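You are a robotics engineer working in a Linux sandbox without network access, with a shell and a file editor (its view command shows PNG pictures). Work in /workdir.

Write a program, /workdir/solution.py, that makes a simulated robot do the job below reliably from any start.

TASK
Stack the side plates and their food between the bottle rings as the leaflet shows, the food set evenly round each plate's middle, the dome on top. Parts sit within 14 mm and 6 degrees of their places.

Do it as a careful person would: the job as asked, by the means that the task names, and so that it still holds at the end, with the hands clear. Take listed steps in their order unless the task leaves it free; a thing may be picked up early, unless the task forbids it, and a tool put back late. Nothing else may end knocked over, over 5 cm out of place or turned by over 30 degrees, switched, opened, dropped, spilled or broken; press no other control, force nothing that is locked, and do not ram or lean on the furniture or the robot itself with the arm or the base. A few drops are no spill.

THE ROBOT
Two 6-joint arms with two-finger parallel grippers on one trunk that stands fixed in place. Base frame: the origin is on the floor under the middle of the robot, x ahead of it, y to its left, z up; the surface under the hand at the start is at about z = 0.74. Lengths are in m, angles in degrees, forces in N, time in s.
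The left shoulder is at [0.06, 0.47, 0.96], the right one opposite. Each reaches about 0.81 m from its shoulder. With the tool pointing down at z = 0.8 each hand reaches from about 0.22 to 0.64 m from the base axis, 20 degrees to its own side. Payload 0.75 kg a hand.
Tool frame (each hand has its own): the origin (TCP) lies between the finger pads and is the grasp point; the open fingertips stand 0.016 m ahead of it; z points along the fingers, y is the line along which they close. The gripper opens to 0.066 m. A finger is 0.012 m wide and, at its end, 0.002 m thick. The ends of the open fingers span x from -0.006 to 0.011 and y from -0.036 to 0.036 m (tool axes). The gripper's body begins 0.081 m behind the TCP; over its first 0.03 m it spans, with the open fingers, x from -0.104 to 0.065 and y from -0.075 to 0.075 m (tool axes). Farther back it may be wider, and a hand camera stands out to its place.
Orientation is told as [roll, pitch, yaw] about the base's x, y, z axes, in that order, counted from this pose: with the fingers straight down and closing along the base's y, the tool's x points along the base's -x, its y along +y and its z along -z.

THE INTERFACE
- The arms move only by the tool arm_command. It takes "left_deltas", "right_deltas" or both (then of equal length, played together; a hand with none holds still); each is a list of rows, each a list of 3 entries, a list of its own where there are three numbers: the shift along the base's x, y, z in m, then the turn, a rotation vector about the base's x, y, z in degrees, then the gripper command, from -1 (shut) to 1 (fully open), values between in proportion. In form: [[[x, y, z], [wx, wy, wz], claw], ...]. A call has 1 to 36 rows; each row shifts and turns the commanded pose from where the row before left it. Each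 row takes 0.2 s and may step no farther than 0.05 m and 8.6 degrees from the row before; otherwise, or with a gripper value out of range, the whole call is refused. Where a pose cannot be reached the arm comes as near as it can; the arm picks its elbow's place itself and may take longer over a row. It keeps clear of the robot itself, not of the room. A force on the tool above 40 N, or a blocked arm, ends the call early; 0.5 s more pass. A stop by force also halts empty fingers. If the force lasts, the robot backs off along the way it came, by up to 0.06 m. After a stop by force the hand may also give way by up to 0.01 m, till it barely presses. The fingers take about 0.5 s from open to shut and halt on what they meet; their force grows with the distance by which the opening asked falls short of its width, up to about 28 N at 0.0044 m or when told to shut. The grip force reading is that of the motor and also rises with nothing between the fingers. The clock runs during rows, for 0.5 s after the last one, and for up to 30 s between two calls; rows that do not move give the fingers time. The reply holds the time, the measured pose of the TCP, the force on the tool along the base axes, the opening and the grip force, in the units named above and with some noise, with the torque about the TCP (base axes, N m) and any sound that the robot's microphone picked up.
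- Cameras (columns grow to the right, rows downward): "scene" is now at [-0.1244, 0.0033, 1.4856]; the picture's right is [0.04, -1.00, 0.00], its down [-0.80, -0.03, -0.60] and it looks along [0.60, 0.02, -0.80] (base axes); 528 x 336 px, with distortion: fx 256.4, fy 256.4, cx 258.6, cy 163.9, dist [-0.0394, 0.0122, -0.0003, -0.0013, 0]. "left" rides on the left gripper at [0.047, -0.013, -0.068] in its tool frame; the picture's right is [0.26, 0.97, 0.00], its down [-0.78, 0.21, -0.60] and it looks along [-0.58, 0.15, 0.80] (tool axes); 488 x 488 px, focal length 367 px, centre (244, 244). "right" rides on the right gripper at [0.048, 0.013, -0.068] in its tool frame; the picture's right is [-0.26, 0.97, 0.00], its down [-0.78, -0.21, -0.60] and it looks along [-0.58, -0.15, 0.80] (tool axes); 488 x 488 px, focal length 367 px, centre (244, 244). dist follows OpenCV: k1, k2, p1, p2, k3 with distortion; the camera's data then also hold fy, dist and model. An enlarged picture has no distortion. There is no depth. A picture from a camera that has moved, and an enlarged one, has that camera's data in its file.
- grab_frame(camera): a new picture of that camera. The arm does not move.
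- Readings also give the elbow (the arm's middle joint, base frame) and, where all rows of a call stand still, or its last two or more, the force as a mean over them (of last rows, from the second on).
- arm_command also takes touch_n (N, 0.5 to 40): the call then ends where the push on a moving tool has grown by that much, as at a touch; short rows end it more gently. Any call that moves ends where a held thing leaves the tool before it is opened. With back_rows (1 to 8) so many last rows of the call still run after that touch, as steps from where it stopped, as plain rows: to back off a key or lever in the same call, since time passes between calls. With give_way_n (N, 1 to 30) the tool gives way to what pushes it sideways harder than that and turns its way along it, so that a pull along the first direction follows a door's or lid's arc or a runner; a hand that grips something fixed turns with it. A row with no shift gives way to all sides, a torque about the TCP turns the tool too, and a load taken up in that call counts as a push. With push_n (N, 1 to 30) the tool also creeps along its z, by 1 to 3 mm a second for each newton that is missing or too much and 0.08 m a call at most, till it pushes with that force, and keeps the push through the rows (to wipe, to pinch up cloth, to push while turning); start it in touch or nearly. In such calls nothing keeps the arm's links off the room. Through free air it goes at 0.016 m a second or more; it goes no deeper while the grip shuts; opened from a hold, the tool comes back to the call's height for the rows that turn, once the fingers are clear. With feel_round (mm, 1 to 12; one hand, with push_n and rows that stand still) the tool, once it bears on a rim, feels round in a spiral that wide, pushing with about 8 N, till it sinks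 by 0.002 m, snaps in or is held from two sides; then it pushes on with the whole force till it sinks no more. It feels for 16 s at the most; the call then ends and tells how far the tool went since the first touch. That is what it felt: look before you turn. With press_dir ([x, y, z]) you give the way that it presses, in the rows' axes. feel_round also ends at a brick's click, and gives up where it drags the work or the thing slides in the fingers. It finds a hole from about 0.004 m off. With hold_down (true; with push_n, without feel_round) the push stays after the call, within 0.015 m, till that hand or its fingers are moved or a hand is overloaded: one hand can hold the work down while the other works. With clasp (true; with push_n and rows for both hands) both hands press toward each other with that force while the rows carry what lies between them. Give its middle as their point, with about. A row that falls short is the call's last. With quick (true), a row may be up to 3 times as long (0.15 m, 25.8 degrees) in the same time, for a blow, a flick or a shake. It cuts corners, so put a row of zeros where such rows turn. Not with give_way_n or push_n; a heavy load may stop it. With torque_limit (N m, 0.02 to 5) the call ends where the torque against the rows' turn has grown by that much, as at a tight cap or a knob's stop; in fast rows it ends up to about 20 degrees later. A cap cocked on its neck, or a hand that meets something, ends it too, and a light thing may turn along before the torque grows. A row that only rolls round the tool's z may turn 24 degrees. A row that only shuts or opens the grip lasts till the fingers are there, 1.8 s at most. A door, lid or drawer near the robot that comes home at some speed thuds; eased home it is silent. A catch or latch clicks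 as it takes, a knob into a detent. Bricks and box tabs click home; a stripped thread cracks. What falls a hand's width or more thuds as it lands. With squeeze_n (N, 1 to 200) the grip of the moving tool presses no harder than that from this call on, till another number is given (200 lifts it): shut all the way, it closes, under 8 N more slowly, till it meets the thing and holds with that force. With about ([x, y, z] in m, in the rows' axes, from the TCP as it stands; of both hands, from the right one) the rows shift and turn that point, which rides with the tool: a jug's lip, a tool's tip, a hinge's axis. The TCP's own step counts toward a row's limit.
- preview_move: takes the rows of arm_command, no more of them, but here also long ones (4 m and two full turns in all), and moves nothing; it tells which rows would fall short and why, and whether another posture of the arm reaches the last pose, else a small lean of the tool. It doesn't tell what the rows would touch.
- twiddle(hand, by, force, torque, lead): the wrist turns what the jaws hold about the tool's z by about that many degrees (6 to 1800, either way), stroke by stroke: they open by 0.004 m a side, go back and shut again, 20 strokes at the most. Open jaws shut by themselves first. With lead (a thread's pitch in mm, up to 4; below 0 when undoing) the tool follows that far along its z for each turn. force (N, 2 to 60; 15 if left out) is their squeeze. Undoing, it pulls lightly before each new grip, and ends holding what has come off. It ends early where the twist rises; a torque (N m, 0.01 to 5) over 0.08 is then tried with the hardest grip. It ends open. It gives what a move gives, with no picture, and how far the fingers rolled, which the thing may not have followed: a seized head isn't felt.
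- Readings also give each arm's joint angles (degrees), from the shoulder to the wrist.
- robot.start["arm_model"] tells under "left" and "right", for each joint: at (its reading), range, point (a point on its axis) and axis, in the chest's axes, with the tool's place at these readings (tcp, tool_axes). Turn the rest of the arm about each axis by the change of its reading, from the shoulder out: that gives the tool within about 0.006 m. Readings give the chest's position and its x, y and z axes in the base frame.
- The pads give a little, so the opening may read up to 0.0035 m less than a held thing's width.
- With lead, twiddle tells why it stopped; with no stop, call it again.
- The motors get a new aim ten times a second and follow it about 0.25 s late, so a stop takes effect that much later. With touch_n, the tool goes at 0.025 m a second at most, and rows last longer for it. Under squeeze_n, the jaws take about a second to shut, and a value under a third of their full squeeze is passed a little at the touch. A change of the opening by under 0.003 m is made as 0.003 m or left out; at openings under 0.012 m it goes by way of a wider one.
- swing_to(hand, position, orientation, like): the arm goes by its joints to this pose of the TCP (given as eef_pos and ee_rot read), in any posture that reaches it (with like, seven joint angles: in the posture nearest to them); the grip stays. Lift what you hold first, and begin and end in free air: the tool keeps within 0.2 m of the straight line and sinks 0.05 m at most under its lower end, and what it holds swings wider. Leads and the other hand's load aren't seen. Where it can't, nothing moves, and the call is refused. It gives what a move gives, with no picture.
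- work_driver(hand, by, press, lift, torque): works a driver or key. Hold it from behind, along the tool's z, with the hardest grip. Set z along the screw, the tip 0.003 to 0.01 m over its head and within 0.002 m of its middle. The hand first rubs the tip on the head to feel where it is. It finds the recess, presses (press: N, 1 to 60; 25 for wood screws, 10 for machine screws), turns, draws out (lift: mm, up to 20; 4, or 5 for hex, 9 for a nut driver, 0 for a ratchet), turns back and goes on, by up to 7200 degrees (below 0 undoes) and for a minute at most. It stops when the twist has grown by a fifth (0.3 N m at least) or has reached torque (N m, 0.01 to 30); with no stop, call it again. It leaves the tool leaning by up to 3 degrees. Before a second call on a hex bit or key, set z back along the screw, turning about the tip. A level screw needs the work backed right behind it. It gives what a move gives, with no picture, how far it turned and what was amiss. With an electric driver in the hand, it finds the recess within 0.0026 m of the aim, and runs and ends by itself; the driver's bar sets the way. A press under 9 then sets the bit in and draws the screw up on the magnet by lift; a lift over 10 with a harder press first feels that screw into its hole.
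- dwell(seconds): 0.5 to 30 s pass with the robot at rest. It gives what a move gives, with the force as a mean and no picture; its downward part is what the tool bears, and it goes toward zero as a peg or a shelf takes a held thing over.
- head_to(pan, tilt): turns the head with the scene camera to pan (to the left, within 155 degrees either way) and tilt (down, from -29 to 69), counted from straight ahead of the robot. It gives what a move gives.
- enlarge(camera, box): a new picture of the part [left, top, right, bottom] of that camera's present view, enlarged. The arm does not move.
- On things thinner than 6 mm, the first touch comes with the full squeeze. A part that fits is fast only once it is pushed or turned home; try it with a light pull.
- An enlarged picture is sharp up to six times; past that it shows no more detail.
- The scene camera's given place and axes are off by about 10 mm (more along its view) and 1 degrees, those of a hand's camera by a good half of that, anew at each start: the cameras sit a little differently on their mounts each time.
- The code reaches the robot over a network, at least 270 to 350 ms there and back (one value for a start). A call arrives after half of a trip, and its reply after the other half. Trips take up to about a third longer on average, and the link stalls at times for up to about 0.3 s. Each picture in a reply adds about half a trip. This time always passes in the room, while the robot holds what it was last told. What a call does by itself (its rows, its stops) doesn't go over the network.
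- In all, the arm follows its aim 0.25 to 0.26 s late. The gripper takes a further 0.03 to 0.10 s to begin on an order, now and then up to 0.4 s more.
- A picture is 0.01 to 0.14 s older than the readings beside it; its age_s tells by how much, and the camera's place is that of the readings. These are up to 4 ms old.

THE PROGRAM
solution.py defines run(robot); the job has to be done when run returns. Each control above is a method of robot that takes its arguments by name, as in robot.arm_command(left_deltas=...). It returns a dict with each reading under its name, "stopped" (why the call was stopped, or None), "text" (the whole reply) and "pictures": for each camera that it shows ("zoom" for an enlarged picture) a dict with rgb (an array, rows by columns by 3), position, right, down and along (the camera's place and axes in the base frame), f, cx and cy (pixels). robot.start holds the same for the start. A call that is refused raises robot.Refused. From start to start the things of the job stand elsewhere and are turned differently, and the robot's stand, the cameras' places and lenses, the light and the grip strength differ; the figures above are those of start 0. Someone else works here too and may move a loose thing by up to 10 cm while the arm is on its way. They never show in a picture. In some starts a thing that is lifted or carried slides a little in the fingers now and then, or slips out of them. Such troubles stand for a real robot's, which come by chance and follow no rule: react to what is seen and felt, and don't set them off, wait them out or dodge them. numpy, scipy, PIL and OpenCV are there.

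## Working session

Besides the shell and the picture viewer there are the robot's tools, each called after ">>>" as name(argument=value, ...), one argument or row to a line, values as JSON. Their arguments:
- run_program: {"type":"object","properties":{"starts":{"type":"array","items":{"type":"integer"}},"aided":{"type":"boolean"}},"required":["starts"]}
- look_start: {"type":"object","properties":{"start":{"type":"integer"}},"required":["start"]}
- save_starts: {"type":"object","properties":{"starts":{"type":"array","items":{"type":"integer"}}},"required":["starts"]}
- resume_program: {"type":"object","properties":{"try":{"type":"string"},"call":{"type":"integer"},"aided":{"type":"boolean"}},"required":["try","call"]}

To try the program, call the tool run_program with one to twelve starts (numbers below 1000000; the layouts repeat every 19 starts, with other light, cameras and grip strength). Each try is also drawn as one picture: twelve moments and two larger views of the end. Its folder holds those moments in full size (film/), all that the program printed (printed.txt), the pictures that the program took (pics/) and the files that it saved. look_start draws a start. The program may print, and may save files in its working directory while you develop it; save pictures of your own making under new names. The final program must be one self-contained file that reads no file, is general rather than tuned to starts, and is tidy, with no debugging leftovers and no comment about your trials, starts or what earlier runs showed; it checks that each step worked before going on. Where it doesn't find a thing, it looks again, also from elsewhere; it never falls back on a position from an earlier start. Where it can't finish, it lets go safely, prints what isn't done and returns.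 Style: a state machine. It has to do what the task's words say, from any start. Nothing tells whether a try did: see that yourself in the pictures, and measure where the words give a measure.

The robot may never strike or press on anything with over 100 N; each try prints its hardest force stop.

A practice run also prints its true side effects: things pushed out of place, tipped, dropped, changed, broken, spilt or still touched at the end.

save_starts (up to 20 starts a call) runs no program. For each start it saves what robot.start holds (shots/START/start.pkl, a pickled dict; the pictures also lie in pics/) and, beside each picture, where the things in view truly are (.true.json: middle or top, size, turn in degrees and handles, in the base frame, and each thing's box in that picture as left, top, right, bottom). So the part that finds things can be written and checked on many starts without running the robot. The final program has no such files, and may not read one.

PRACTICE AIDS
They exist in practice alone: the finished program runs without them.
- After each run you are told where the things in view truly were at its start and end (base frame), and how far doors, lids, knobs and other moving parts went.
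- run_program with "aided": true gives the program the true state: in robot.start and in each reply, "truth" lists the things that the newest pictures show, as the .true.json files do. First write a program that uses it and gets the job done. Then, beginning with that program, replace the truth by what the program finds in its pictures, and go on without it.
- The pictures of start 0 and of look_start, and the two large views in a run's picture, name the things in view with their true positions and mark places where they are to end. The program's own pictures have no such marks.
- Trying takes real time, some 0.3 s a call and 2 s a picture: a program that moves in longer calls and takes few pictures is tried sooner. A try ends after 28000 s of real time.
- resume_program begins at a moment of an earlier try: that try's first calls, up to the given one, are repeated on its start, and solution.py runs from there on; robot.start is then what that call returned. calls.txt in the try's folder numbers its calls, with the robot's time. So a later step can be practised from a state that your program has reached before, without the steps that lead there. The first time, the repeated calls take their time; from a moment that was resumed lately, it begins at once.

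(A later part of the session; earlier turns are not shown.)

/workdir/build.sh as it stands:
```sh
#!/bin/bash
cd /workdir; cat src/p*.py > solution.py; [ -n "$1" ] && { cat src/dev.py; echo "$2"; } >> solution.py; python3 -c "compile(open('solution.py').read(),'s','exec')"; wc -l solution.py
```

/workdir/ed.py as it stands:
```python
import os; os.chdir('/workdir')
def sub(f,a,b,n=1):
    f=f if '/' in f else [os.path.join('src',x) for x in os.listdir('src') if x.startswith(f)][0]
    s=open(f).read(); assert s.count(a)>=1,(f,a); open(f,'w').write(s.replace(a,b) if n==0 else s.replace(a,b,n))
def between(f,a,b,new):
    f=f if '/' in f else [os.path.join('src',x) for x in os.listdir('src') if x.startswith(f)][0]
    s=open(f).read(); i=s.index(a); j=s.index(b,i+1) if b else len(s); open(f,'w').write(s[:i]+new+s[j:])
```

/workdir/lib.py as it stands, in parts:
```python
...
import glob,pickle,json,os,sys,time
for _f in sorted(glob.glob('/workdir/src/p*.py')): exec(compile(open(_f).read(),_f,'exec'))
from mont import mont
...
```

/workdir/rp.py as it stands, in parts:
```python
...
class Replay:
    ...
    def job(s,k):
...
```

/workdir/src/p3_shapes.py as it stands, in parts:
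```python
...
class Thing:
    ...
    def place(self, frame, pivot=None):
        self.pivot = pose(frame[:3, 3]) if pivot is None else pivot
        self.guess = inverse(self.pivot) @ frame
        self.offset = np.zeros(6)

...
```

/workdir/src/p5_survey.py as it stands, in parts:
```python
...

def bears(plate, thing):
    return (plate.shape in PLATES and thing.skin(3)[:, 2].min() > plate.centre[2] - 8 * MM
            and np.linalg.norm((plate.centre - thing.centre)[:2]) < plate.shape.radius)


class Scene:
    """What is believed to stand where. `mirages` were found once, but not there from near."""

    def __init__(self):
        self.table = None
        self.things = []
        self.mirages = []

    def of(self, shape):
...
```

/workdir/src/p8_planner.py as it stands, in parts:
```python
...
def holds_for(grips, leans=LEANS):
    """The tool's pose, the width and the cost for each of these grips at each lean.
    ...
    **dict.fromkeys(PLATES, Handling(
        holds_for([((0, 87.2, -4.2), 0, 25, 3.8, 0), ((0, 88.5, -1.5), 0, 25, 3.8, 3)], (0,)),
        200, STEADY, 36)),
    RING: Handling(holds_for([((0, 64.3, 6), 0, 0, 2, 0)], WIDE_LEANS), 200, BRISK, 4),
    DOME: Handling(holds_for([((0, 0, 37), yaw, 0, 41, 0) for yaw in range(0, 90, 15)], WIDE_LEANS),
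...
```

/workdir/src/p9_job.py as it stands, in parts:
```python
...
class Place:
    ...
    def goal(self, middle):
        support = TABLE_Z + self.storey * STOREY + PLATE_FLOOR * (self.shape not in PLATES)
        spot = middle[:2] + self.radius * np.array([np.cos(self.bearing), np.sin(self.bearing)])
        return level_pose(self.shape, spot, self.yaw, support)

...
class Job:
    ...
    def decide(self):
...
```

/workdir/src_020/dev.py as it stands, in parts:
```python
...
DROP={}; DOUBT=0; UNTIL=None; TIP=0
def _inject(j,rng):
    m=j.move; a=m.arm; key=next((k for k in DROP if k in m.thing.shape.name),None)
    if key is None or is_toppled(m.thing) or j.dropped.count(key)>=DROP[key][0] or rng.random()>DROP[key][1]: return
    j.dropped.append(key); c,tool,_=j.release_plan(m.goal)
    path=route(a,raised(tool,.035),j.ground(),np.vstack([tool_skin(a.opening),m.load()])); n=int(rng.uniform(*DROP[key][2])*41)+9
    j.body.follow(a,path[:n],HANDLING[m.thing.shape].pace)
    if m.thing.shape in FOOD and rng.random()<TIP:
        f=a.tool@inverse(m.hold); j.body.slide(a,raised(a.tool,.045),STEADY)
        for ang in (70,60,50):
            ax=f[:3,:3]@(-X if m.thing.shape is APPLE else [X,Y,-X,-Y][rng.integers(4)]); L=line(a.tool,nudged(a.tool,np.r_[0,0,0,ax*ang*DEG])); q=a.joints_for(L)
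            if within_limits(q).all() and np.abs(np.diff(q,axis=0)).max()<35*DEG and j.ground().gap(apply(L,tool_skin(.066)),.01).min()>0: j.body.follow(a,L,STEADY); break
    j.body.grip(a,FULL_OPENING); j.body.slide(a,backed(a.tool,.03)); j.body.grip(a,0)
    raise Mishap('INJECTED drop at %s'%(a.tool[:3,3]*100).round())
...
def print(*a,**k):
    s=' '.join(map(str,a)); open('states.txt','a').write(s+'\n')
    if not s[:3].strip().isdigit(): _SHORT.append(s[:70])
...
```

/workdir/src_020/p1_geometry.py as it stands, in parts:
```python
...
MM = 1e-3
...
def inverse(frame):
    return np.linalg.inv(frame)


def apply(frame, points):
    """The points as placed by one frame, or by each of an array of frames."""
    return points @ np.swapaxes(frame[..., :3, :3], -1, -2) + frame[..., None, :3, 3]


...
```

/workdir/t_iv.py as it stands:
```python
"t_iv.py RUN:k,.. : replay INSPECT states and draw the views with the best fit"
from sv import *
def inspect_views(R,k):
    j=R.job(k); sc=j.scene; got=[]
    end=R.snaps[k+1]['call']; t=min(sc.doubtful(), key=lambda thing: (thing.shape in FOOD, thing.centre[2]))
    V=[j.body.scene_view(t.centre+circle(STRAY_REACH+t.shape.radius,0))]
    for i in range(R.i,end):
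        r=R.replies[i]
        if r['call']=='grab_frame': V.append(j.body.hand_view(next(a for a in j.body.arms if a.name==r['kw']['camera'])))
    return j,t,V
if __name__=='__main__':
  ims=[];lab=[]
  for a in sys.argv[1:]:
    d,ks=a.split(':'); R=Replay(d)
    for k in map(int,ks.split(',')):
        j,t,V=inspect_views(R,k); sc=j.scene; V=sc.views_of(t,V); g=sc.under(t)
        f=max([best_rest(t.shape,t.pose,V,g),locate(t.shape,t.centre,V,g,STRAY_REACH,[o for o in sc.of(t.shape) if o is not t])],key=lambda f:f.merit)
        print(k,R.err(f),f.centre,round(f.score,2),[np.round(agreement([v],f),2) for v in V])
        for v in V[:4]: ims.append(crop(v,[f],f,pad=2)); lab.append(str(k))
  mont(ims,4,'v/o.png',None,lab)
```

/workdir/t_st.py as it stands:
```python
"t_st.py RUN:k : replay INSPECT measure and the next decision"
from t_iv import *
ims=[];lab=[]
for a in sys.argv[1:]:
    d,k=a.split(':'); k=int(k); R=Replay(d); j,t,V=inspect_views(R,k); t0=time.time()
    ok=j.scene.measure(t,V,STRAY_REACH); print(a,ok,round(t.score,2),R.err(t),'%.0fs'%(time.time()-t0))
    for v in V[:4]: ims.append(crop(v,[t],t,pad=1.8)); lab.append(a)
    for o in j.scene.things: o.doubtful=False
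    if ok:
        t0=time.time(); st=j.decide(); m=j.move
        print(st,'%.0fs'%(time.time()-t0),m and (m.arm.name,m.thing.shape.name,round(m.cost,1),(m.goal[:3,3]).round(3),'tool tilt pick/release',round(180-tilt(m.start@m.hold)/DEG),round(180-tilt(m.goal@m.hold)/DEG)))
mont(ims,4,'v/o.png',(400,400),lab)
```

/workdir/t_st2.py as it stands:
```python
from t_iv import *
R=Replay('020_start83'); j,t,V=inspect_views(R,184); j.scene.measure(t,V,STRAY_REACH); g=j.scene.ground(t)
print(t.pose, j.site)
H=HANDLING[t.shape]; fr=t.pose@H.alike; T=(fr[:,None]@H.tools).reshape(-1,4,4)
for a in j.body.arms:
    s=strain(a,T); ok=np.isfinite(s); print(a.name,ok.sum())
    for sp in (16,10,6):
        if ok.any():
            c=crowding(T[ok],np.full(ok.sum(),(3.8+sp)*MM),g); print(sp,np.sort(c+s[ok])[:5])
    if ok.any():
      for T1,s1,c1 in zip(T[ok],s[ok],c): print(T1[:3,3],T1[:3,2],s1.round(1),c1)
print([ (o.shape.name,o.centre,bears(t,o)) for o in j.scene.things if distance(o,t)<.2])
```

```bash
cd /workdir && cat > /tmp/e.py <<'E'
import sys; sys.path.insert(0,'/workdir')
from ed import *
between('p5',"def bears(plate, thing):","class Scene:",'''def bears(plate, thing):
    skin = apply(inverse(plate.pose), thing.skin(3))
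    return (plate.shape in PLATES and skin[:, 2].min() > -8 * MM
            and np.linalg.norm(skin[:, :2].mean(0)) < plate.shape.radius)


''')
sub('p8',"""        holds_for([((0, 87.2, -4.2), 0, 25, 3.8, 0), ((0, 88.5, -1.5), 0, 25, 3.8, 3)], (0,)),
""","""        holds_for([((0, 87.2, -4.2), 0, 25, 3.8, 0), ((0, 88.5, -1.5), 0, 25, 3.8, 3)], (0,))
        + holds_for([((0, 87.2, -4.2), 0, 25, 3.8, 9)], (20, -20, 35, -35)),
""")
E
python3 /tmp/e.py; python3 t_st.py 020_start83:184; python3 t_st2.py | tail -30; python3 - <<'E'
import sys; sys.path.insert(0,'/workdir')
from lib import *
from rp import *
j=Replay('020_start78').job(162); print(j.decide(), j.move and (j.move.thing.shape.name, j.move.cost, j.move.goal[:3,3]))
E
```

```text
020_start83:184 True 0.56 [ 4.8  6.4  0.6  0.  48.4 51. ] 7s
State.APPROACH 0s ('right', 'patterned plate', np.float64(13.3), array([ 0.601, -0.363,  0.75 ]), 'tool tilt pick/release', 8, 42)
[ 0.597  -0.4595  0.8398] [-0.0584 -0.2338 -0.9705] 0.6 0.0
[ 0.5934 -0.4631  0.8409] [-0.0584 -0.2338 -0.9705] 0.6 0.0
[ 0.5891 -0.4682  0.8514] [-0.0798 -0.1206 -0.9895] 0.4 0.0
[ 0.586  -0.4723  0.8522] [-0.0798 -0.1206 -0.9895] 0.3 0.0
[ 0.5835 -0.4777  0.8607] [-0.2394 -0.2329 -0.9426] 3.0 0.0
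[ 0.5812 -0.482   0.8624] [-0.2394 -0.2329 -0.9426] 2.3 0.0
[ 0.5828 -0.4791  0.8621] [-0.1148 -0.0092 -0.9934] 0.4 0.0
[ 0.5802 -0.4836  0.8624] [-0.1148 -0.0092 -0.9934] 0.3 0.0
[ 0.577  -0.495   0.8716] [-0.2582 -0.1444 -0.9552] 2.6 0.0
[ 0.5784 -0.4919  0.8716] [-0.1622  0.0969 -0.982 ] 0.6 0.0
[ 0.5763 -0.4967  0.8714] [-0.1622  0.0969 -0.982 ] 0.6 0.0
[ 0.5758 -0.5061  0.8795] [-0.2206  0.1945 -0.9558] 1.9 0.0
[ 0.5743 -0.5111  0.8789] [-0.2206  0.1945 -0.9558] 1.8 0.0
[ 0.5746 -0.5295  0.8854] [-0.2062 -0.7573 -0.6197] 4.1 1.4
[ 0.5762 -0.5329  0.889 ] [-0.2062 -0.7573 -0.6197] 4.2 4.4
[ 0.5778 -0.5465  0.8898] [-0.2529 -0.4943 -0.8317] 3.2 4.4
[ 0.5797 -0.5509  0.8918] [-0.2529 -0.4943 -0.8317] 3.7 inf
[ 0.5771 -0.5453  0.8886] [-0.1502 -0.6962 -0.702 ] 2.8 4.4
[ 0.5792 -0.5489  0.8917] [-0.1502 -0.6962 -0.702 ] 2.8 inf
[ 0.5824 -0.5623  0.8907] [-0.2367 -0.417  -0.8776] 3.1 1.4
[ 0.5814 -0.561   0.8898] [-0.1055 -0.6195 -0.7779] 2.0 1.4
[ 0.5841 -0.5647  0.8923] [-0.1055 -0.6195 -0.7779] 2.0 0.4
[ 0.5876 -0.5761  0.8888] [-0.0736 -0.5295 -0.8451] 1.4 0.4
[ 0.5908 -0.5797  0.8908] [-0.0736 -0.5295 -0.8451] 1.4 0.4
[ 0.5953 -0.5902  0.8857] [-0.0554 -0.429  -0.9016] 1.0 0.4
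[ 0.599  -0.5935  0.8871] [-0.0554 -0.429  -0.9016] 1.1 0.4
[ 0.6044 -0.6027  0.8807] [-0.0515 -0.3209 -0.9457] 1.0 0.0
[ 0.6085 -0.6058  0.8815] [-0.0515 -0.3209 -0.9457] 1.0 0.0
[ 0.6146 -0.6134  0.8737] [-0.0619 -0.2086 -0.976 ] 2.5 0.0
[('pale blue plate', array([ 0.5285, -0.5927,  0.8164]), np.False_), ('navy plate', array([ 0.5286, -0.5933,  0.7497]), np.False_), ('patterned plate', array([ 0.6338, -0.5436,  0.8136]), np.False_), ('bottle ring', array([ 0.5291, -0.5923,  0.7761]), np.False_), ('bottle ring', array([ 0.5142, -0.5941,  0.8432]), np.False_), ('apple piece', array([ 0.5288, -0.5649,  0.7599]), np.False_), ('apple piece', array([ 0.5572, -0.6091,  0.7599]), np.False_), ('apple piece', array([ 0.5035, -0.6088,  0.7594]), np.False_), ('brownie', array([ 0.5531, -0.5914,  0.8257]), np.False_), ('brownie', array([ 0.5046, -0.5909,  0.8252]), np.False_)]
State.APPROACH ('pepper', np.float64(4.592166629841113), array([ 0.4633, -0.5736,  0.8888]))
```

```bash
cd /workdir && grep -H -E "no longer|loosely|did not close|leaves|left the" runs/01[2-9]*/printed.txt runs/01[2-9]*/states.txt runs/02*/states.txt 2>/dev/null | cut -c6-200 | sort -u | head -60
```

```text
012_start2/printed.txt:carry: stopped in row 23 (right hand): the held thing left the tool; the commanded pose is now the measured one
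012_start2/printed.txt:recover: the apple piece is no longer between the fingers
012_start4/printed.txt:carry: stopped in row 14 (right hand): the held thing left the tool; the commanded pose is now the measured one
012_start4/printed.txt:recover: the navy plate is no longer between the fingers
014_start0/printed.txt:carry: stopped in row 9 (right hand): the held thing left the tool; the commanded pose is now the measured one
014_start11/printed.txt:carry: stopped in row 6 (right hand): the held thing left the tool; the commanded pose is now the measured one
015_start12/printed.txt:carry: stopped in row 4 (right hand): the held thing left the tool; the commanded pose is now the measured one
015_start13/printed.txt:carry: stopped in row 7 (right hand): the held thing left the tool; the commanded pose is now the measured one
016_start38/printed.txt:carry: stopped in row 10 (right hand): the held thing left the tool; the commanded pose is now the measured one
016_start38/printed.txt:carry: stopped in row 14 (right hand): the held thing left the tool; the commanded pose is now the measured one
016_start38/printed.txt:grip: the fingers did not close on the apple piece
016_start45/printed.txt:carry: stopped in row 30 (right hand): the held thing left the tool; the commanded pose is now the measured one
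016_start46/printed.txt:carry: stopped in row 9 (right hand): the held thing left the tool; the commanded pose is now the measured one
016_start49/printed.txt:carry: stopped in row 15 (right hand): the held thing left the tool; the commanded pose is now the measured one
016_start49/printed.txt:carry: stopped in row 18 (right hand): the held thing left the tool; the commanded pose is now the measured one
016_start49/printed.txt:carry: stopped in row 22 (right hand): the held thing left the tool; the commanded pose is now the measured one
016_start49/printed.txt:carry: stopped in row 9 (right hand): the held thing left the tool; the commanded pose is now the measured one
016_start49/printed.txt:lift: stopped in row 4 (right hand): the held thing left the tool; the commanded pose is now the measured one
018_start65/printed.txt:grip: something is in the way of the left hand | grip: the fingers did not close on the bottle ring | grip: something is in the way of the left hand | grip: something is i
018_start65/states.txt:grip: the fingers did not close on the bottle ring
018_start68/printed.txt:carry: stopped in row 6 (right hand): the held thing left the tool; th | carry: stopped in row 30 (right hand): the held thing left the tool; t | The stack is complete. | 
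018_start68/states.txt:carry: stopped in row 30 (right hand): the held thing left the tool; the commanded pose is now the measured one
018_start68/states.txt:carry: stopped in row 6 (right hand): the held thing left the tool; the commanded pose is now the measured one
018_start69/printed.txt:carry: stopped in row 11 (right hand): the held thing left the tool; t | The stack is complete. | moves 17 mishaps 1 calls 666 sim 1268.5 real 1330
018_start69/states.txt:carry: stopped in row 11 (right hand): the held thing left the tool; the commanded pose is now the measured one
018_start73/printed.txt:lift: stopped in row 7 (right hand): the held thing left the tool; the | The stack is complete. | moves 17 mishaps 1 calls 653 sim 1204.7 real 1270
018_start73/states.txt:lift: stopped in row 7 (right hand): the held thing left the tool; the commanded pose is now the measured one
020_start77/states.txt:carry: stopped in row 30 (right hand): the held thing left the tool; the commanded pose is now the measured one
020_start83/states.txt:carry: stopped in row 20 (right hand): the held thing left the tool; the commanded pose is now the measured one
020_start83/states.txt:lift: stopped in row 7 (right hand): the held thing left the tool; the commanded pose is now the measured one
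020_start85/states.txt:lift: stopped in row 5 (right hand): the held thing left the tool; the commanded pose is now the measured one
```

```bash
cd /workdir && cat > /tmp/e.py <<'E'
import sys; sys.path.insert(0,'/workdir')
from ed import *
sub('/workdir/src/dev.py',"n=int(rng.uniform(*DROP[key][2])*41)+9\n","""n=int(rng.uniform(*DROP[key][2][:2])*41)+9
    if len(DROP[key][2])>2:
        d=np.linalg.norm((path@inverse(m.hold))[:,:2,3]-j.site,axis=1); near=np.nonzero(d<rng.uniform(*DROP[key][2][:2]))[0]
        if not len(near) or near[0]<12 or (key=='ring' and j.place.storey==0): j.dropped.pop(); return
        n=near[0]+1
""")
E
python3 /tmp/e.py; ./build.sh dev 'DROP={"ring":(1,.7,(.07,.15,"d")),"pale":(1,.6,(.07,.14,"d")),"patterned":(1,.6,(.07,.14,"d")),"dome":(1,.7,(.05,.14,"d"))}'
```

```text
2527 solution.py
```

>>> run_program(
  starts=[86,87,88,89,90,91,92,93,94,95,96,97],
  aided=true,
)

```text
start 86: the program ran to its end; ended at 3227 s after 1566 calls; force stops 0; side effects: none; picture: runs/021_start86/film.png
truly, at the start (base frame, m): navy side plate middle [0.588, 0.015, 0.75], turned -104.0 degrees; pale blue side plate middle [0.594, 0.271, 0.75], turned -86.0 degrees; patterned side plate middle [0.6, -0.277, 0.75], turned -76.0 degrees; bottle ring middle [0.393, 0.391, 0.77], turned -85.0 degrees; bottle ring middle [0.379, 0.223, 0.77], turned -95.0 degrees; bottle dome middle [0.388, -0.256, 0.792], turned -81.0 degrees; apple piece middle [0.412, 0.085, 0.764], turned -95.0 degrees; apple piece middle [0.356, 0.085, 0.764], turned -95.0 degrees; apple piece middle [0.414, 0.0, 0.764], turned -90.0 degrees; brownie middle [0.306, 0.007, 0.759], turned -68.0 degrees; brownie middle [0.431, -0.15, 0.758], turned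 5.0 degrees; mini pepper middle [0.354, -0.065, 0.761], turned 4.0 degrees; mini pepper middle [0.354, -0.113, 0.761], turned 6.0 degrees; snack board middle [0.383, -0.005, 0.745], turned -90.0 degrees; stacking leaflet middle [0.836, 0.345, 0.873], turned -86.0 degrees
truly, at the end (base frame, m): navy side plate middle [0.447, -0.451, 0.75], turned 91.0 degrees; pale blue side plate middle [0.442, -0.452, 0.816], turned 54.0 degrees; patterned side plate middle [0.588, -0.255, 0.75], turned -137.0 degrees; bottle ring middle [0.441, -0.457, 0.776], turned -179.0 degrees; bottle ring middle [0.45, -0.448, 0.842], turned -176.0 degrees; bottle dome middle [0.309, -0.262, 0.785], turned 107.0 degrees; apple piece middle [0.421, -0.468, 0.76], turned -61.0 degrees; apple piece middle [0.447, -0.419, 0.76], turned -180.0 degrees; brownie middle [0.42, -0.451, 0.825], turned -90.0 degrees; brownie middle [0.464, -0.45, 0.825], turned 91.0 degrees; mini pepper middle [0.367, -0.162, 0.751], turned 141.0 degrees; mini pepper middle [0.451, -0.243, 0.751], turned 135.0 degrees
grip: the fingers did not close on the dome | grip: the fingers did not close on the dome | grip: the fingers did not close on the dome | grip: the fingers did not close on the dome | grip: the fingers did not close on the dome | grip: the fingers did not close on the dome | grip: the fingers did not close on the dome | Not done (the fingers did not close on the dome). Still to be stacked: | moves 46 mishaps 26 calls 1567 sim 3226.7 real 3589

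start 87: the program ran to its end; ended at 2851 s after 1408 calls; force stops 0; side effects: none; picture: runs/021_start87/film.png
truly, at the start (base frame, m): navy side plate middle [0.551, -0.147, 0.75], turned -92.0 degrees; pale blue side plate middle [0.532, 0.102, 0.75], turned -78.0 degrees; patterned side plate middle [0.581, -0.467, 0.75], turned -84.0 degrees; bottle ring middle [0.326, 0.228, 0.77], turned -88.0 degrees; bottle ring middle [0.322, 0.011, 0.77], turned -95.0 degrees; bottle dome middle [0.337, -0.56, 0.792], turned -48.0 degrees; apple piece middle [0.363, -0.116, 0.764], turned -96.0 degrees; apple piece middle [0.307, -0.115, 0.764], turned -96.0 degrees; apple piece middle [0.365, -0.2, 0.764], turned -90.0 degrees; brownie middle [0.288, -0.194, 0.763], turned 56.0 degrees; brownie middle [0.365, -0.29, 0.763], turned -85.0 degrees; mini pepper middle [0.568, -0.303, 0.751], turned 11.0 degrees; mini pepper middle [0.294, -0.277, 0.761], turned 87.0 degrees; snack board middle [0.333, -0.205, 0.745], turned -90.0 degrees
truly, at the end (base frame, m): navy side plate middle [0.503, -0.677, 0.75], turned -179.0 degrees; pale blue side plate middle [0.503, -0.676, 0.816], turned 162.0 degrees; patterned side plate middle [0.501, -0.675, 0.882], turned -127.0 degrees; bottle ring middle [0.503, -0.675, 0.842], turned 180.0 degrees; bottle ring middle [0.502, -0.678, 0.776], turned 178.0 degrees; bottle dome middle [0.504, -0.677, 0.93], turned 2.0 degrees; apple piece middle [0.475, -0.692, 0.76], turned -61.0 degrees; apple piece middle [0.503, -0.647, 0.76], turned -180.0 degrees; brownie middle [0.482, -0.674, 0.825], turned 90.0 degrees; brownie middle [0.526, -0.675, 0.825], turned -90.0 degrees; mini pepper middle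 [0.524, -0.678, 0.889], turned -89.0 degrees; mini pepper middle [0.481, -0.675, 0.889], turned 90.0 degrees; snack board middle [0.333, -0.205, 0.745], turned -90.0 degrees
carry: INJECTED drop at [ 47. -52.  90.] | carry: stopped in row 18 (right hand): the held thing left the tool; t | carry: INJECTED drop at [ 52. -47.  96.] | carry: INJECTED drop at [ 47. -65. 105.] | The stack is complete. | moves 33 mishaps 4 calls 1409 sim 2848.3 real 2857

start 88: the program ran to its end; ended at 2609 s after 1210 calls; force stops 0; side effects: st dome is still touched; picture: runs/021_start88/film.png
truly, at the start (base frame, m): navy side plate middle [0.591, -0.136, 0.75], turned -102.0 degrees; pale blue side plate middle [0.603, 0.124, 0.75], turned -96.0 degrees; patterned side plate middle [0.649, -0.379, 0.75], turned -84.0 degrees; bottle ring middle [0.391, 0.297, 0.77], turned -107.0 degrees; bottle ring middle [0.388, 0.104, 0.77], turned -68.0 degrees; bottle dome middle [0.394, -0.489, 0.792], turned 173.0 degrees; apple piece middle [0.42, -0.049, 0.764], turned -94.0 degrees; apple piece middle [0.364, -0.051, 0.764], turned -94.0 degrees; apple piece middle [0.424, -0.134, 0.764], turned -89.0 degrees; brownie middle [0.324, -0.148, 0.761], turned 29.0 degrees; brownie middle [0.434, -0.255, 0.763], turned 78.0 degrees; mini pepper middle [0.366, -0.201, 0.761], turned 5.0 degrees; mini pepper middle [0.341, -0.266, 0.761], turned 55.0 degrees; snack board middle [0.393, -0.14, 0.745], turned -88.0 degrees
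truly, at the end (base frame, m): navy side plate middle [0.566, -0.583, 0.75], turned -180.0 degrees; pale blue side plate middle [0.559, -0.594, 0.816], turned 179.0 degrees; patterned side plate middle [0.565, -0.584, 0.882], turned -115.0 degrees; bottle ring middle [0.56, -0.594, 0.842], turned -90.0 degrees; bottle ring middle [0.565, -0.594, 0.776], turned 176.0 degrees; bottle dome middle [0.246, -0.518, 0.75], turned 44.0 degrees; apple piece middle [0.54, -0.601, 0.76], turned -60.0 degrees; apple piece middle [0.57, -0.556, 0.76], turned -180.0 degrees; brownie middle [0.538, -0.595, 0.825], turned -91.0 degrees; mini pepper middle [0.591, -0.587, 0.889], turned -91.0 degrees; mini pepper middle [0.547, -0.587, 0.889], turned 90.0 degrees
carry: stopped in row 17 (right hand): the held thing left the tool; t | carry: the pale blue plate cannot be set down as it is held | carry: stopped in row 9 (right hand): the held thing left the tool; th | carry: INJECTED drop at [ 52. -45.  90.] | carry: INJECTED drop at [ 55. -40.  97.] | carry: INJECTED drop at [ 45. -54. 105.] | Not done (not found: dome). Still to be stacked: dome. | moves 24 mishaps 6 calls 1211 sim 2607.1 real 2878

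start 89: the program ran to its end; ended at 1246 s after 676 calls; force stops 0; side effects: none; picture: runs/021_start89/film.png
truly, at the start (base frame, m): navy side plate middle [0.535, 0.037, 0.75], turned 166.0 degrees; pale blue side plate middle [0.543, 0.276, 0.75], turned -92.0 degrees; patterned side plate middle [0.563, -0.297, 0.75], turned 179.0 degrees; bottle ring middle [0.387, 0.454, 0.77], turned -90.0 degrees; bottle ring middle [0.323, 0.253, 0.77], turned -93.0 degrees; bottle dome middle [0.332, -0.275, 0.792], turned 152.0 degrees; apple piece middle [0.355, 0.073, 0.764], turned -95.0 degrees; apple piece middle [0.299, 0.072, 0.764], turned -95.0 degrees; apple piece middle [0.359, -0.012, 0.764], turned -89.0 degrees; brownie middle [0.282, 0.001, 0.763], turned -7.0 degrees; brownie middle [0.36, -0.102, 0.763], turned -84.0 degrees; mini pepper middle [0.299, -0.078, 0.761], turned 4.0 degrees; mini pepper middle [0.3, -0.126, 0.761], turned 7.0 degrees; snack board middle [0.327, -0.018, 0.745], turned -89.0 degrees
truly, at the end (base frame, m): navy side plate middle [0.431, -0.468, 0.75], turned 34.0 degrees; pale blue side plate middle [0.433, -0.469, 0.816], turned 174.0 degrees; patterned side plate middle [0.432, -0.469, 0.882], turned 147.0 degrees; bottle ring middle [0.431, -0.468, 0.776], turned -89.0 degrees; bottle ring middle [0.431, -0.466, 0.842], turned -89.0 degrees; bottle dome middle [0.434, -0.471, 0.93], turned 90.0 degrees; apple piece middle [0.409, -0.486, 0.76], turned -59.0 degrees; apple piece middle [0.432, -0.439, 0.76], turned -179.0 degrees; brownie middle [0.409, -0.469, 0.825], turned 90.0 degrees; mini pepper middle [0.411, -0.47, 0.889], turned 90.0 degrees; mini pepper middle [0.453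, -0.47, 0.889], turned -89.0 degrees
The stack is complete. | moves 17 mishaps 0 calls 677 sim 1243.3 real 1379

start 90: the program ran to its end; ended at 5205 s after 2190 calls; force stops 0; side effects: none; picture: runs/021_start90/film.png
truly, at the start (base frame, m): navy side plate middle [0.536, -0.095, 0.75], turned 178.0 degrees; pale blue side plate middle [0.538, 0.169, 0.75], turned -98.0 degrees; patterned side plate middle [0.575, -0.346, 0.75], turned -96.0 degrees; bottle ring middle [0.328, 0.318, 0.77], turned -82.0 degrees; bottle ring middle [0.327, 0.116, 0.77], turned -93.0 degrees; bottle dome middle [0.377, -0.407, 0.792], turned -176.0 degrees; apple piece middle [0.36, -0.012, 0.764], turned -97.0 degrees; apple piece middle [0.304, -0.011, 0.764], turned -97.0 degrees; apple piece middle [0.36, -0.097, 0.764], turned -92.0 degrees; brownie middle [0.299, -0.126, 0.763], turned 13.0 degrees; brownie middle [0.359, -0.187, 0.763], turned -86.0 degrees; mini pepper middle [0.288, -0.195, 0.761], turned 167.0 degrees; mini pepper middle [0.383, -0.291, 0.751], turned -10.0 degrees; snack board middle [0.329, -0.101, 0.745], turned -91.0 degrees
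truly, at the end (base frame, m): navy side plate middle [0.528, 0.409, 0.75], turned -26.0 degrees; pale blue side plate middle [0.531, 0.405, 0.813], turned 19.0 degrees; patterned side plate middle [0.529, 0.408, 0.879], turned -14.0 degrees; bottle ring middle [0.533, 0.404, 0.839], turned 90.0 degrees; bottle ring middle [0.528, 0.419, 0.775], turned 0.0 degrees; bottle dome middle [0.373, 0.112, 0.787], turned -118.0 degrees; apple piece middle [0.526, 0.44, 0.76], turned -180.0 degrees; apple piece middle [0.557, 0.393, 0.76], turned 60.0 degrees; apple piece middle [0.501, 0.394, 0.76], turned -59.0 degrees; brownie middle [0.555, 0.404, 0.822], turned -90.0 degrees; brownie middle [0.506, 0.405, 0.822], turned 90.0 degrees; mini pepper middle [0.552, 0.409, 0.886], turned -90.0 degrees; mini pepper middle [0.509, 0.408, 0.886], turned 90.0 degrees
approach: the dome is not where it was seen | approach: the dome is not where it was seen | approach: the dome is not where it was seen | approach: the dome is not where it was seen | approach: the dome is not where it was seen | approach: the dome is not where it was seen | approach: the dome is not where it was seen | Not done (the dome is not where it was seen). Still to be stacked: dom | moves 58 mishaps 26 calls 2191 sim 5205.2 real 5497

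start 91: the program ran to its end; ended at 3278 s after 1716 calls; force stops 0; side effects: none; picture: runs/021_start91/film.png
truly, at the start (base frame, m): navy side plate middle [0.581, -0.022, 0.75], turned -89.0 degrees; pale blue side plate middle [0.602, 0.267, 0.75], turned -101.0 degrees; patterned side plate middle [0.638, -0.309, 0.75], turned -71.0 degrees; bottle ring middle [0.381, 0.401, 0.77], turned 176.0 degrees; bottle ring middle [0.387, 0.218, 0.77], turned -78.0 degrees; bottle dome middle [0.412, -0.324, 0.792], turned -89.0 degrees; apple piece middle [0.418, 0.019, 0.764], turned -93.0 degrees; apple piece middle [0.362, 0.017, 0.764], turned -93.0 degrees; apple piece middle [0.424, -0.066, 0.764], turned -88.0 degrees; brownie middle [0.348, -0.066, 0.763], turned -77.0 degrees; brownie middle [0.438, -0.188, 0.763], turned 101.0 degrees; mini pepper middle [0.314, -0.28, 0.751], turned -94.0 degrees; mini pepper middle [0.301, 0.055, 0.751], turned 78.0 degrees; snack board middle [0.393, -0.072, 0.745], turned -87.0 degrees
truly, at the end (base frame, m): navy side plate middle [0.517, -0.506, 0.75], turned 136.0 degrees; pale blue side plate middle [0.517, -0.507, 0.816], turned -7.0 degrees; patterned side plate middle [0.518, -0.505, 0.882], turned -82.0 degrees; bottle ring middle [0.518, -0.508, 0.842], turned 180.0 degrees; bottle ring middle [0.517, -0.517, 0.776], turned 92.0 degrees; bottle dome middle [0.518, -0.504, 0.93], turned -91.0 degrees; apple piece middle [0.493, -0.522, 0.76], turned -60.0 degrees; apple piece middle [0.515, -0.475, 0.76], turned -180.0 degrees; brownie middle [0.495, -0.508, 0.825], turned -91.0 degrees; mini pepper middle [0.539, -0.502, 0.889], turned -90.0 degrees; mini pepper middle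 [0.498, -0.505, 0.889], turned 90.0 degrees
carry: INJECTED drop at [ 50. -34.  89.] | carry: INJECTED drop at [ 58. -33.  96.] | carry: INJECTED drop at [ 43. -47.  94.] | approach: there is no sure grasp on the patterned plate | approach: there is no sure grasp on the patterned plate | The stack is complete. | moves 41 mishaps 5 calls 1717 sim 3276.2 real 3701

start 92: the program ran to its end; ended at 1838 s after 807 calls; force stops 0; side effects: st dome is still touched; picture: runs/021_start92/film.png
truly, at the start (base frame, m): navy side plate middle [0.609, -0.105, 0.75], turned -91.0 degrees; pale blue side plate middle [0.578, 0.137, 0.75], turned -85.0 degrees; patterned side plate middle [0.626, -0.418, 0.75], turned 31.0 degrees; bottle ring middle [0.374, 0.258, 0.77], turned -98.0 degrees; bottle ring middle [0.39, 0.081, 0.77], turned -92.0 degrees; bottle dome middle [0.406, -0.403, 0.792], turned -98.0 degrees; apple piece middle [0.418, -0.068, 0.764], turned -96.0 degrees; apple piece middle [0.362, -0.067, 0.764], turned -96.0 degrees; apple piece middle [0.419, -0.153, 0.764], turned -91.0 degrees; brownie middle [0.357, -0.151, 0.763], turned -91.0 degrees; brownie middle [0.418, -0.243, 0.763], turned -86.0 degrees; mini pepper middle [0.333, -0.211, 0.761], turned 160.0 degrees; mini pepper middle [0.362, -0.28, 0.761], turned 90.0 degrees; snack board middle [0.387, -0.157, 0.745], turned -91.0 degrees
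truly, at the end (base frame, m): navy side plate middle [0.482, -0.6, 0.75], turned 138.0 degrees; pale blue side plate middle [0.48, -0.597, 0.816], turned 161.0 degrees; patterned side plate middle [0.479, -0.599, 0.882], turned -8.0 degrees; bottle ring middle [0.481, -0.597, 0.842], turned 0.0 degrees; bottle ring middle [0.48, -0.596, 0.776], turned -180.0 degrees; bottle dome middle [0.247, -0.37, 0.748], turned -90.0 degrees; apple piece middle [0.457, -0.613, 0.76], turned -59.0 degrees; apple piece middle [0.482, -0.569, 0.76], turned -178.0 degrees; brownie middle [0.458, -0.597, 0.825], turned -90.0 degrees; mini pepper middle [0.462, -0.6, 0.889], turned 92.0 degrees; mini pepper middle [0.501, -0.6, 0.889], turned -90.0 degrees
carry: INJECTED drop at [ 46. -52.  95.] | carry: INJECTED drop at [ 41. -55. 107.] | Not done (not found: dome). Still to be stacked: dome. | moves 17 mishaps 2 calls 808 sim 1836.0 real 2139

start 93: the program ran to its end; ended at 3063 s after 1340 calls; force stops 0; side effects: st dome is still touched; picture: runs/021_start93/film.png
truly, at the start (base frame, m): navy side plate middle [0.587, -0.168, 0.75], turned -78.0 degrees; pale blue side plate middle [0.586, 0.071, 0.75], turned -176.0 degrees; patterned side plate middle [0.618, -0.414, 0.75], turned 0.0 degrees; bottle ring middle [0.49, 0.294, 0.77], turned -100.0 degrees; bottle ring middle [0.398, 0.131, 0.77], turned -95.0 degrees; bottle dome middle [0.41, -0.46, 0.792], turned -95.0 degrees; apple piece middle [0.412, -0.06, 0.764], turned -102.0 degrees; apple piece middle [0.357, -0.054, 0.764], turned -102.0 degrees; apple piece middle [0.405, -0.144, 0.764], turned -97.0 degrees; brownie middle [0.339, -0.151, 0.763], turned -178.0 degrees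; brownie middle [0.407, -0.262, 0.763], turned 7.0 degrees; mini pepper middle [0.338, -0.202, 0.761], turned -3.0 degrees; mini pepper middle [0.332, -0.319, 0.751], turned -97.0 degrees; snack board middle [0.373, -0.146, 0.745], turned -96.0 degrees
truly, at the end (base frame, m): navy side plate middle [0.533, -0.619, 0.75], turned -165.0 degrees; pale blue side plate middle [0.532, -0.626, 0.816], turned 55.0 degrees; patterned side plate middle [0.533, -0.62, 0.882], turned -9.0 degrees; bottle ring middle [0.529, -0.624, 0.842], turned -179.0 degrees; bottle ring middle [0.531, -0.629, 0.776], turned 174.0 degrees; bottle dome middle [0.247, -0.516, 0.751], turned -71.0 degrees; apple piece middle [0.51, -0.635, 0.76], turned -59.0 degrees; apple piece middle [0.534, -0.589, 0.76], turned -180.0 degrees; brownie middle [0.505, -0.625, 0.825], turned -89.0 degrees; mini pepper middle [0.513, -0.621, 0.889], turned 90.0 degrees; mini pepper middle [0.554, -0.619, 0.889], turned -89.0 degrees
carry: INJECTED drop at [ 51. -45.  90.] | carry: INJECTED drop at [ 51. -52.  95.] | carry: INJECTED drop at [ 52. -43.  95.] | carry: stopped in row 14 (right hand): the held thing left the tool; t | carry: INJECTED drop at [ 43. -56. 106.] | Not done (not found: dome). Still to be stacked: dome. | moves 28 mishaps 5 calls 1341 sim 3061.2 real 3480

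start 94: the program ran to its end; ended at 1591 s after 799 calls; force stops 0; side effects: none; picture: runs/021_start94/film.png
truly, at the start (base frame, m): navy side plate middle [0.586, -0.144, 0.75], turned -167.0 degrees; pale blue side plate middle [0.591, 0.151, 0.75], turned -94.0 degrees; patterned side plate middle [0.626, -0.42, 0.75], turned -3.0 degrees; bottle ring middle [0.389, 0.244, 0.77], turned -93.0 degrees; bottle ring middle [0.37, 0.087, 0.77], turned -89.0 degrees; bottle dome middle [0.381, -0.448, 0.792], turned -79.0 degrees; apple piece middle [0.398, -0.063, 0.764], turned -92.0 degrees; apple piece middle [0.342, -0.067, 0.764], turned -92.0 degrees; apple piece middle [0.405, -0.147, 0.764], turned -87.0 degrees; brownie middle [0.306, -0.144, 0.762], turned 48.0 degrees; brownie middle [0.432, -0.241, 0.763], turned -85.0 degrees; mini pepper middle [0.349, -0.216, 0.761], turned 7.0 degrees; mini pepper middle [0.312, -0.284, 0.758], turned -151.0 degrees; snack board middle [0.374, -0.155, 0.745], turned -86.0 degrees
truly, at the end (base frame, m): navy side plate middle [0.507, -0.613, 0.75], turned 105.0 degrees; pale blue side plate middle [0.501, -0.614, 0.816], turned 103.0 degrees; patterned side plate middle [0.503, -0.612, 0.882], turned -1.0 degrees; bottle ring middle [0.505, -0.611, 0.842], turned 180.0 degrees; bottle ring middle [0.506, -0.611, 0.776], turned 180.0 degrees; bottle dome middle [0.504, -0.611, 0.93], turned -90.0 degrees; apple piece middle [0.48, -0.627, 0.76], turned -61.0 degrees; apple piece middle [0.509, -0.583, 0.76], turned -180.0 degrees; brownie middle [0.481, -0.615, 0.825], turned 89.0 degrees; mini pepper middle [0.527, -0.617, 0.889], turned -89.0 degrees; mini pepper middle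 [0.481, -0.612, 0.889], turned 93.0 degrees
carry: INJECTED drop at [ 55. -47.  96.] | carry: INJECTED drop at [ 47. -59. 106.] | The stack is complete. | moves 19 mishaps 2 calls 800 sim 1589.0 real 1836

start 95: the program ran to its end; ended at 2980 s after 1216 calls; force stops 0; side effects: none; picture: runs/021_start95/film.png
truly, at the start (base frame, m): navy side plate middle [0.574, -0.143, 0.75], turned -88.0 degrees; pale blue side plate middle [0.58, 0.109, 0.75], turned -91.0 degrees; patterned side plate middle [0.69, -0.382, 0.75], turned -89.0 degrees; bottle ring middle [0.46, 0.328, 0.77], turned -84.0 degrees; bottle ring middle [0.372, 0.134, 0.77], turned -93.0 degrees; bottle dome middle [0.448, -0.439, 0.792], turned 107.0 degrees; apple piece middle [0.407, -0.063, 0.764], turned -93.0 degrees; apple piece middle [0.351, -0.065, 0.764], turned -93.0 degrees; apple piece middle [0.412, -0.147, 0.764], turned -88.0 degrees; brownie middle [0.299, -0.131, 0.758], turned 86.0 degrees; brownie middle [0.433, -0.293, 0.76], turned -157.0 degrees; mini pepper middle [0.354, -0.215, 0.761], turned 6.0 degrees; mini pepper middle [0.311, -0.295, 0.752], turned 112.0 degrees; snack board middle [0.381, -0.154, 0.745], turned -88.0 degrees
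truly, at the end (base frame, m): navy side plate middle [0.535, -0.612, 0.75], turned 169.0 degrees; pale blue side plate middle [0.537, -0.612, 0.816], turned 66.0 degrees; patterned side plate middle [0.69, -0.381, 0.75], turned -89.0 degrees; bottle ring middle [0.593, -0.479, 0.815], turned 157.0 degrees; bottle ring middle [0.534, -0.622, 0.776], turned 178.0 degrees; bottle dome middle [0.411, -0.419, 0.792], turned 111.0 degrees; apple piece middle [0.51, -0.629, 0.76], turned -59.0 degrees; apple piece middle [0.536, -0.582, 0.76], turned -179.0 degrees; brownie middle [0.511, -0.612, 0.825], turned -90.0 degrees; brownie middle [0.557, -0.611, 0.825], turned -89.0 degrees; mini pepper middle [0.353, -0.214, 0.761], turned 6.0 degrees; mini pepper middle [0.311, -0.295, 0.752], turned 112.0 degrees
approach: there is no sure grasp on the bottle ring | approach: there is no sure grasp on the bottle ring | approach: there is no sure grasp on the bottle ring | approach: there is no sure grasp on the bottle ring | approach: there is no sure grasp on the bottle ring | approach: there is no sure grasp on the bottle ring | approach: there is no sure grasp on the bottle ring | Not done (there is no sure grasp on the bottle ring). Still to be stac | moves 37 mishaps 26 calls 1217 sim 2980.0 real 2808

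start 96: the program ran to its end; ended at 2248 s after 884 calls; force stops 0; side effects: none; picture: runs/021_start96/film.png
truly, at the start (base frame, m): navy side plate middle [0.608, -0.136, 0.75], turned -98.0 degrees; pale blue side plate middle [0.603, 0.184, 0.75], turned 95.0 degrees; patterned side plate middle [0.593, -0.416, 0.75], turned -97.0 degrees; bottle ring middle [0.392, 0.276, 0.77], turned -88.0 degrees; bottle ring middle [0.383, 0.106, 0.77], turned 93.0 degrees; bottle dome middle [0.388, -0.404, 0.792], turned -79.0 degrees; apple piece middle [0.419, -0.042, 0.764], turned -102.0 degrees; apple piece middle [0.363, -0.036, 0.764], turned -102.0 degrees; apple piece middle [0.411, -0.126, 0.764], turned -97.0 degrees; brownie middle [0.303, -0.105, 0.758], turned -105.0 degrees; brownie middle [0.402, -0.216, 0.763], turned -91.0 degrees; mini pepper middle [0.344, -0.184, 0.761], turned -3.0 degrees; mini pepper middle [0.339, -0.232, 0.761], turned 0.0 degrees; snack board middle [0.38, -0.128, 0.745], turned -96.0 degrees
truly, at the end (base frame, m): navy side plate middle [0.446, -0.595, 0.75], turned 140.0 degrees; pale blue side plate middle [0.445, -0.596, 0.816], turned -110.0 degrees; patterned side plate middle [0.445, -0.592, 0.882], turned -135.0 degrees; bottle ring middle [0.443, -0.595, 0.842], turned 90.0 degrees; bottle ring middle [0.446, -0.596, 0.776], turned 0.0 degrees; bottle dome middle [0.436, -0.238, 0.792], turned -18.0 degrees; apple piece middle [0.421, -0.612, 0.76], turned -60.0 degrees; apple piece middle [0.447, -0.565, 0.76], turned -180.0 degrees; brownie middle [0.423, -0.595, 0.825], turned -90.0 degrees; mini pepper middle [0.424, -0.598, 0.889], turned 91.0 degrees; mini pepper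 middle [0.467, -0.593, 0.889], turned -91.0 degrees
carry: INJECTED drop at [ 48. -41.  90.] | carry: INJECTED drop at [ 44. -51. 106.] | Not done (not found: dome). Still to be stacked: dome. | moves 17 mishaps 2 calls 885 sim 2216.0 real 2527

start 97: the program ran to its end; ended at 1695 s after 801 calls; force stops 0; side effects: none; picture: runs/021_start97/film.png
truly, at the start (base frame, m): navy side plate middle [0.579, -0.071, 0.75], turned -4.0 degrees; pale blue side plate middle [0.585, 0.209, 0.75], turned -84.0 degrees; patterned side plate middle [0.572, -0.363, 0.75], turned -94.0 degrees; bottle ring middle [0.379, 0.325, 0.77], turned -117.0 degrees; bottle ring middle [0.384, 0.119, 0.77], turned -98.0 degrees; bottle dome middle [0.383, -0.383, 0.792], turned -94.0 degrees; apple piece middle [0.412, -0.015, 0.764], turned -95.0 degrees; apple piece middle [0.356, -0.015, 0.764], turned -95.0 degrees; apple piece middle [0.414, -0.1, 0.764], turned -90.0 degrees; brownie middle [0.353, -0.1, 0.763], turned -90.0 degrees; brownie middle [0.374, -0.229, 0.763], turned 173.0 degrees; mini pepper middle [0.309, -0.213, 0.754], turned -90.0 degrees; mini pepper middle [0.295, -0.057, 0.751], turned -91.0 degrees; snack board middle [0.383, -0.105, 0.745], turned -90.0 degrees
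truly, at the end (base frame, m): navy side plate middle [0.474, -0.565, 0.75], turned -120.0 degrees; pale blue side plate middle [0.476, -0.566, 0.813], turned 152.0 degrees; patterned side plate middle [0.474, -0.565, 0.879], turned -119.0 degrees; bottle ring middle [0.477, -0.564, 0.839], turned -180.0 degrees; bottle ring middle [0.474, -0.577, 0.775], turned 92.0 degrees; bottle dome middle [0.325, -0.323, 0.787], turned 9.0 degrees; apple piece middle [0.448, -0.582, 0.76], turned -60.0 degrees; apple piece middle [0.473, -0.535, 0.76], turned -180.0 degrees; brownie middle [0.454, -0.567, 0.822], turned -90.0 degrees; mini pepper middle [0.447, -0.565, 0.888], turned 91.0 degrees; mini pepper middle [0.493, -0.567, 0.886], turned -90.0 degrees
carry: INJECTED drop at [ 49. -38.  89.] | carry: INJECTED drop at [ 47. -50.  96.] | carry: INJECTED drop at [ 45. -46. 105.] | Not done (no hand can bring the dome to its place). Still to be stacke | moves 20 mishaps 3 calls 802 sim 1663.0 real 1890
```

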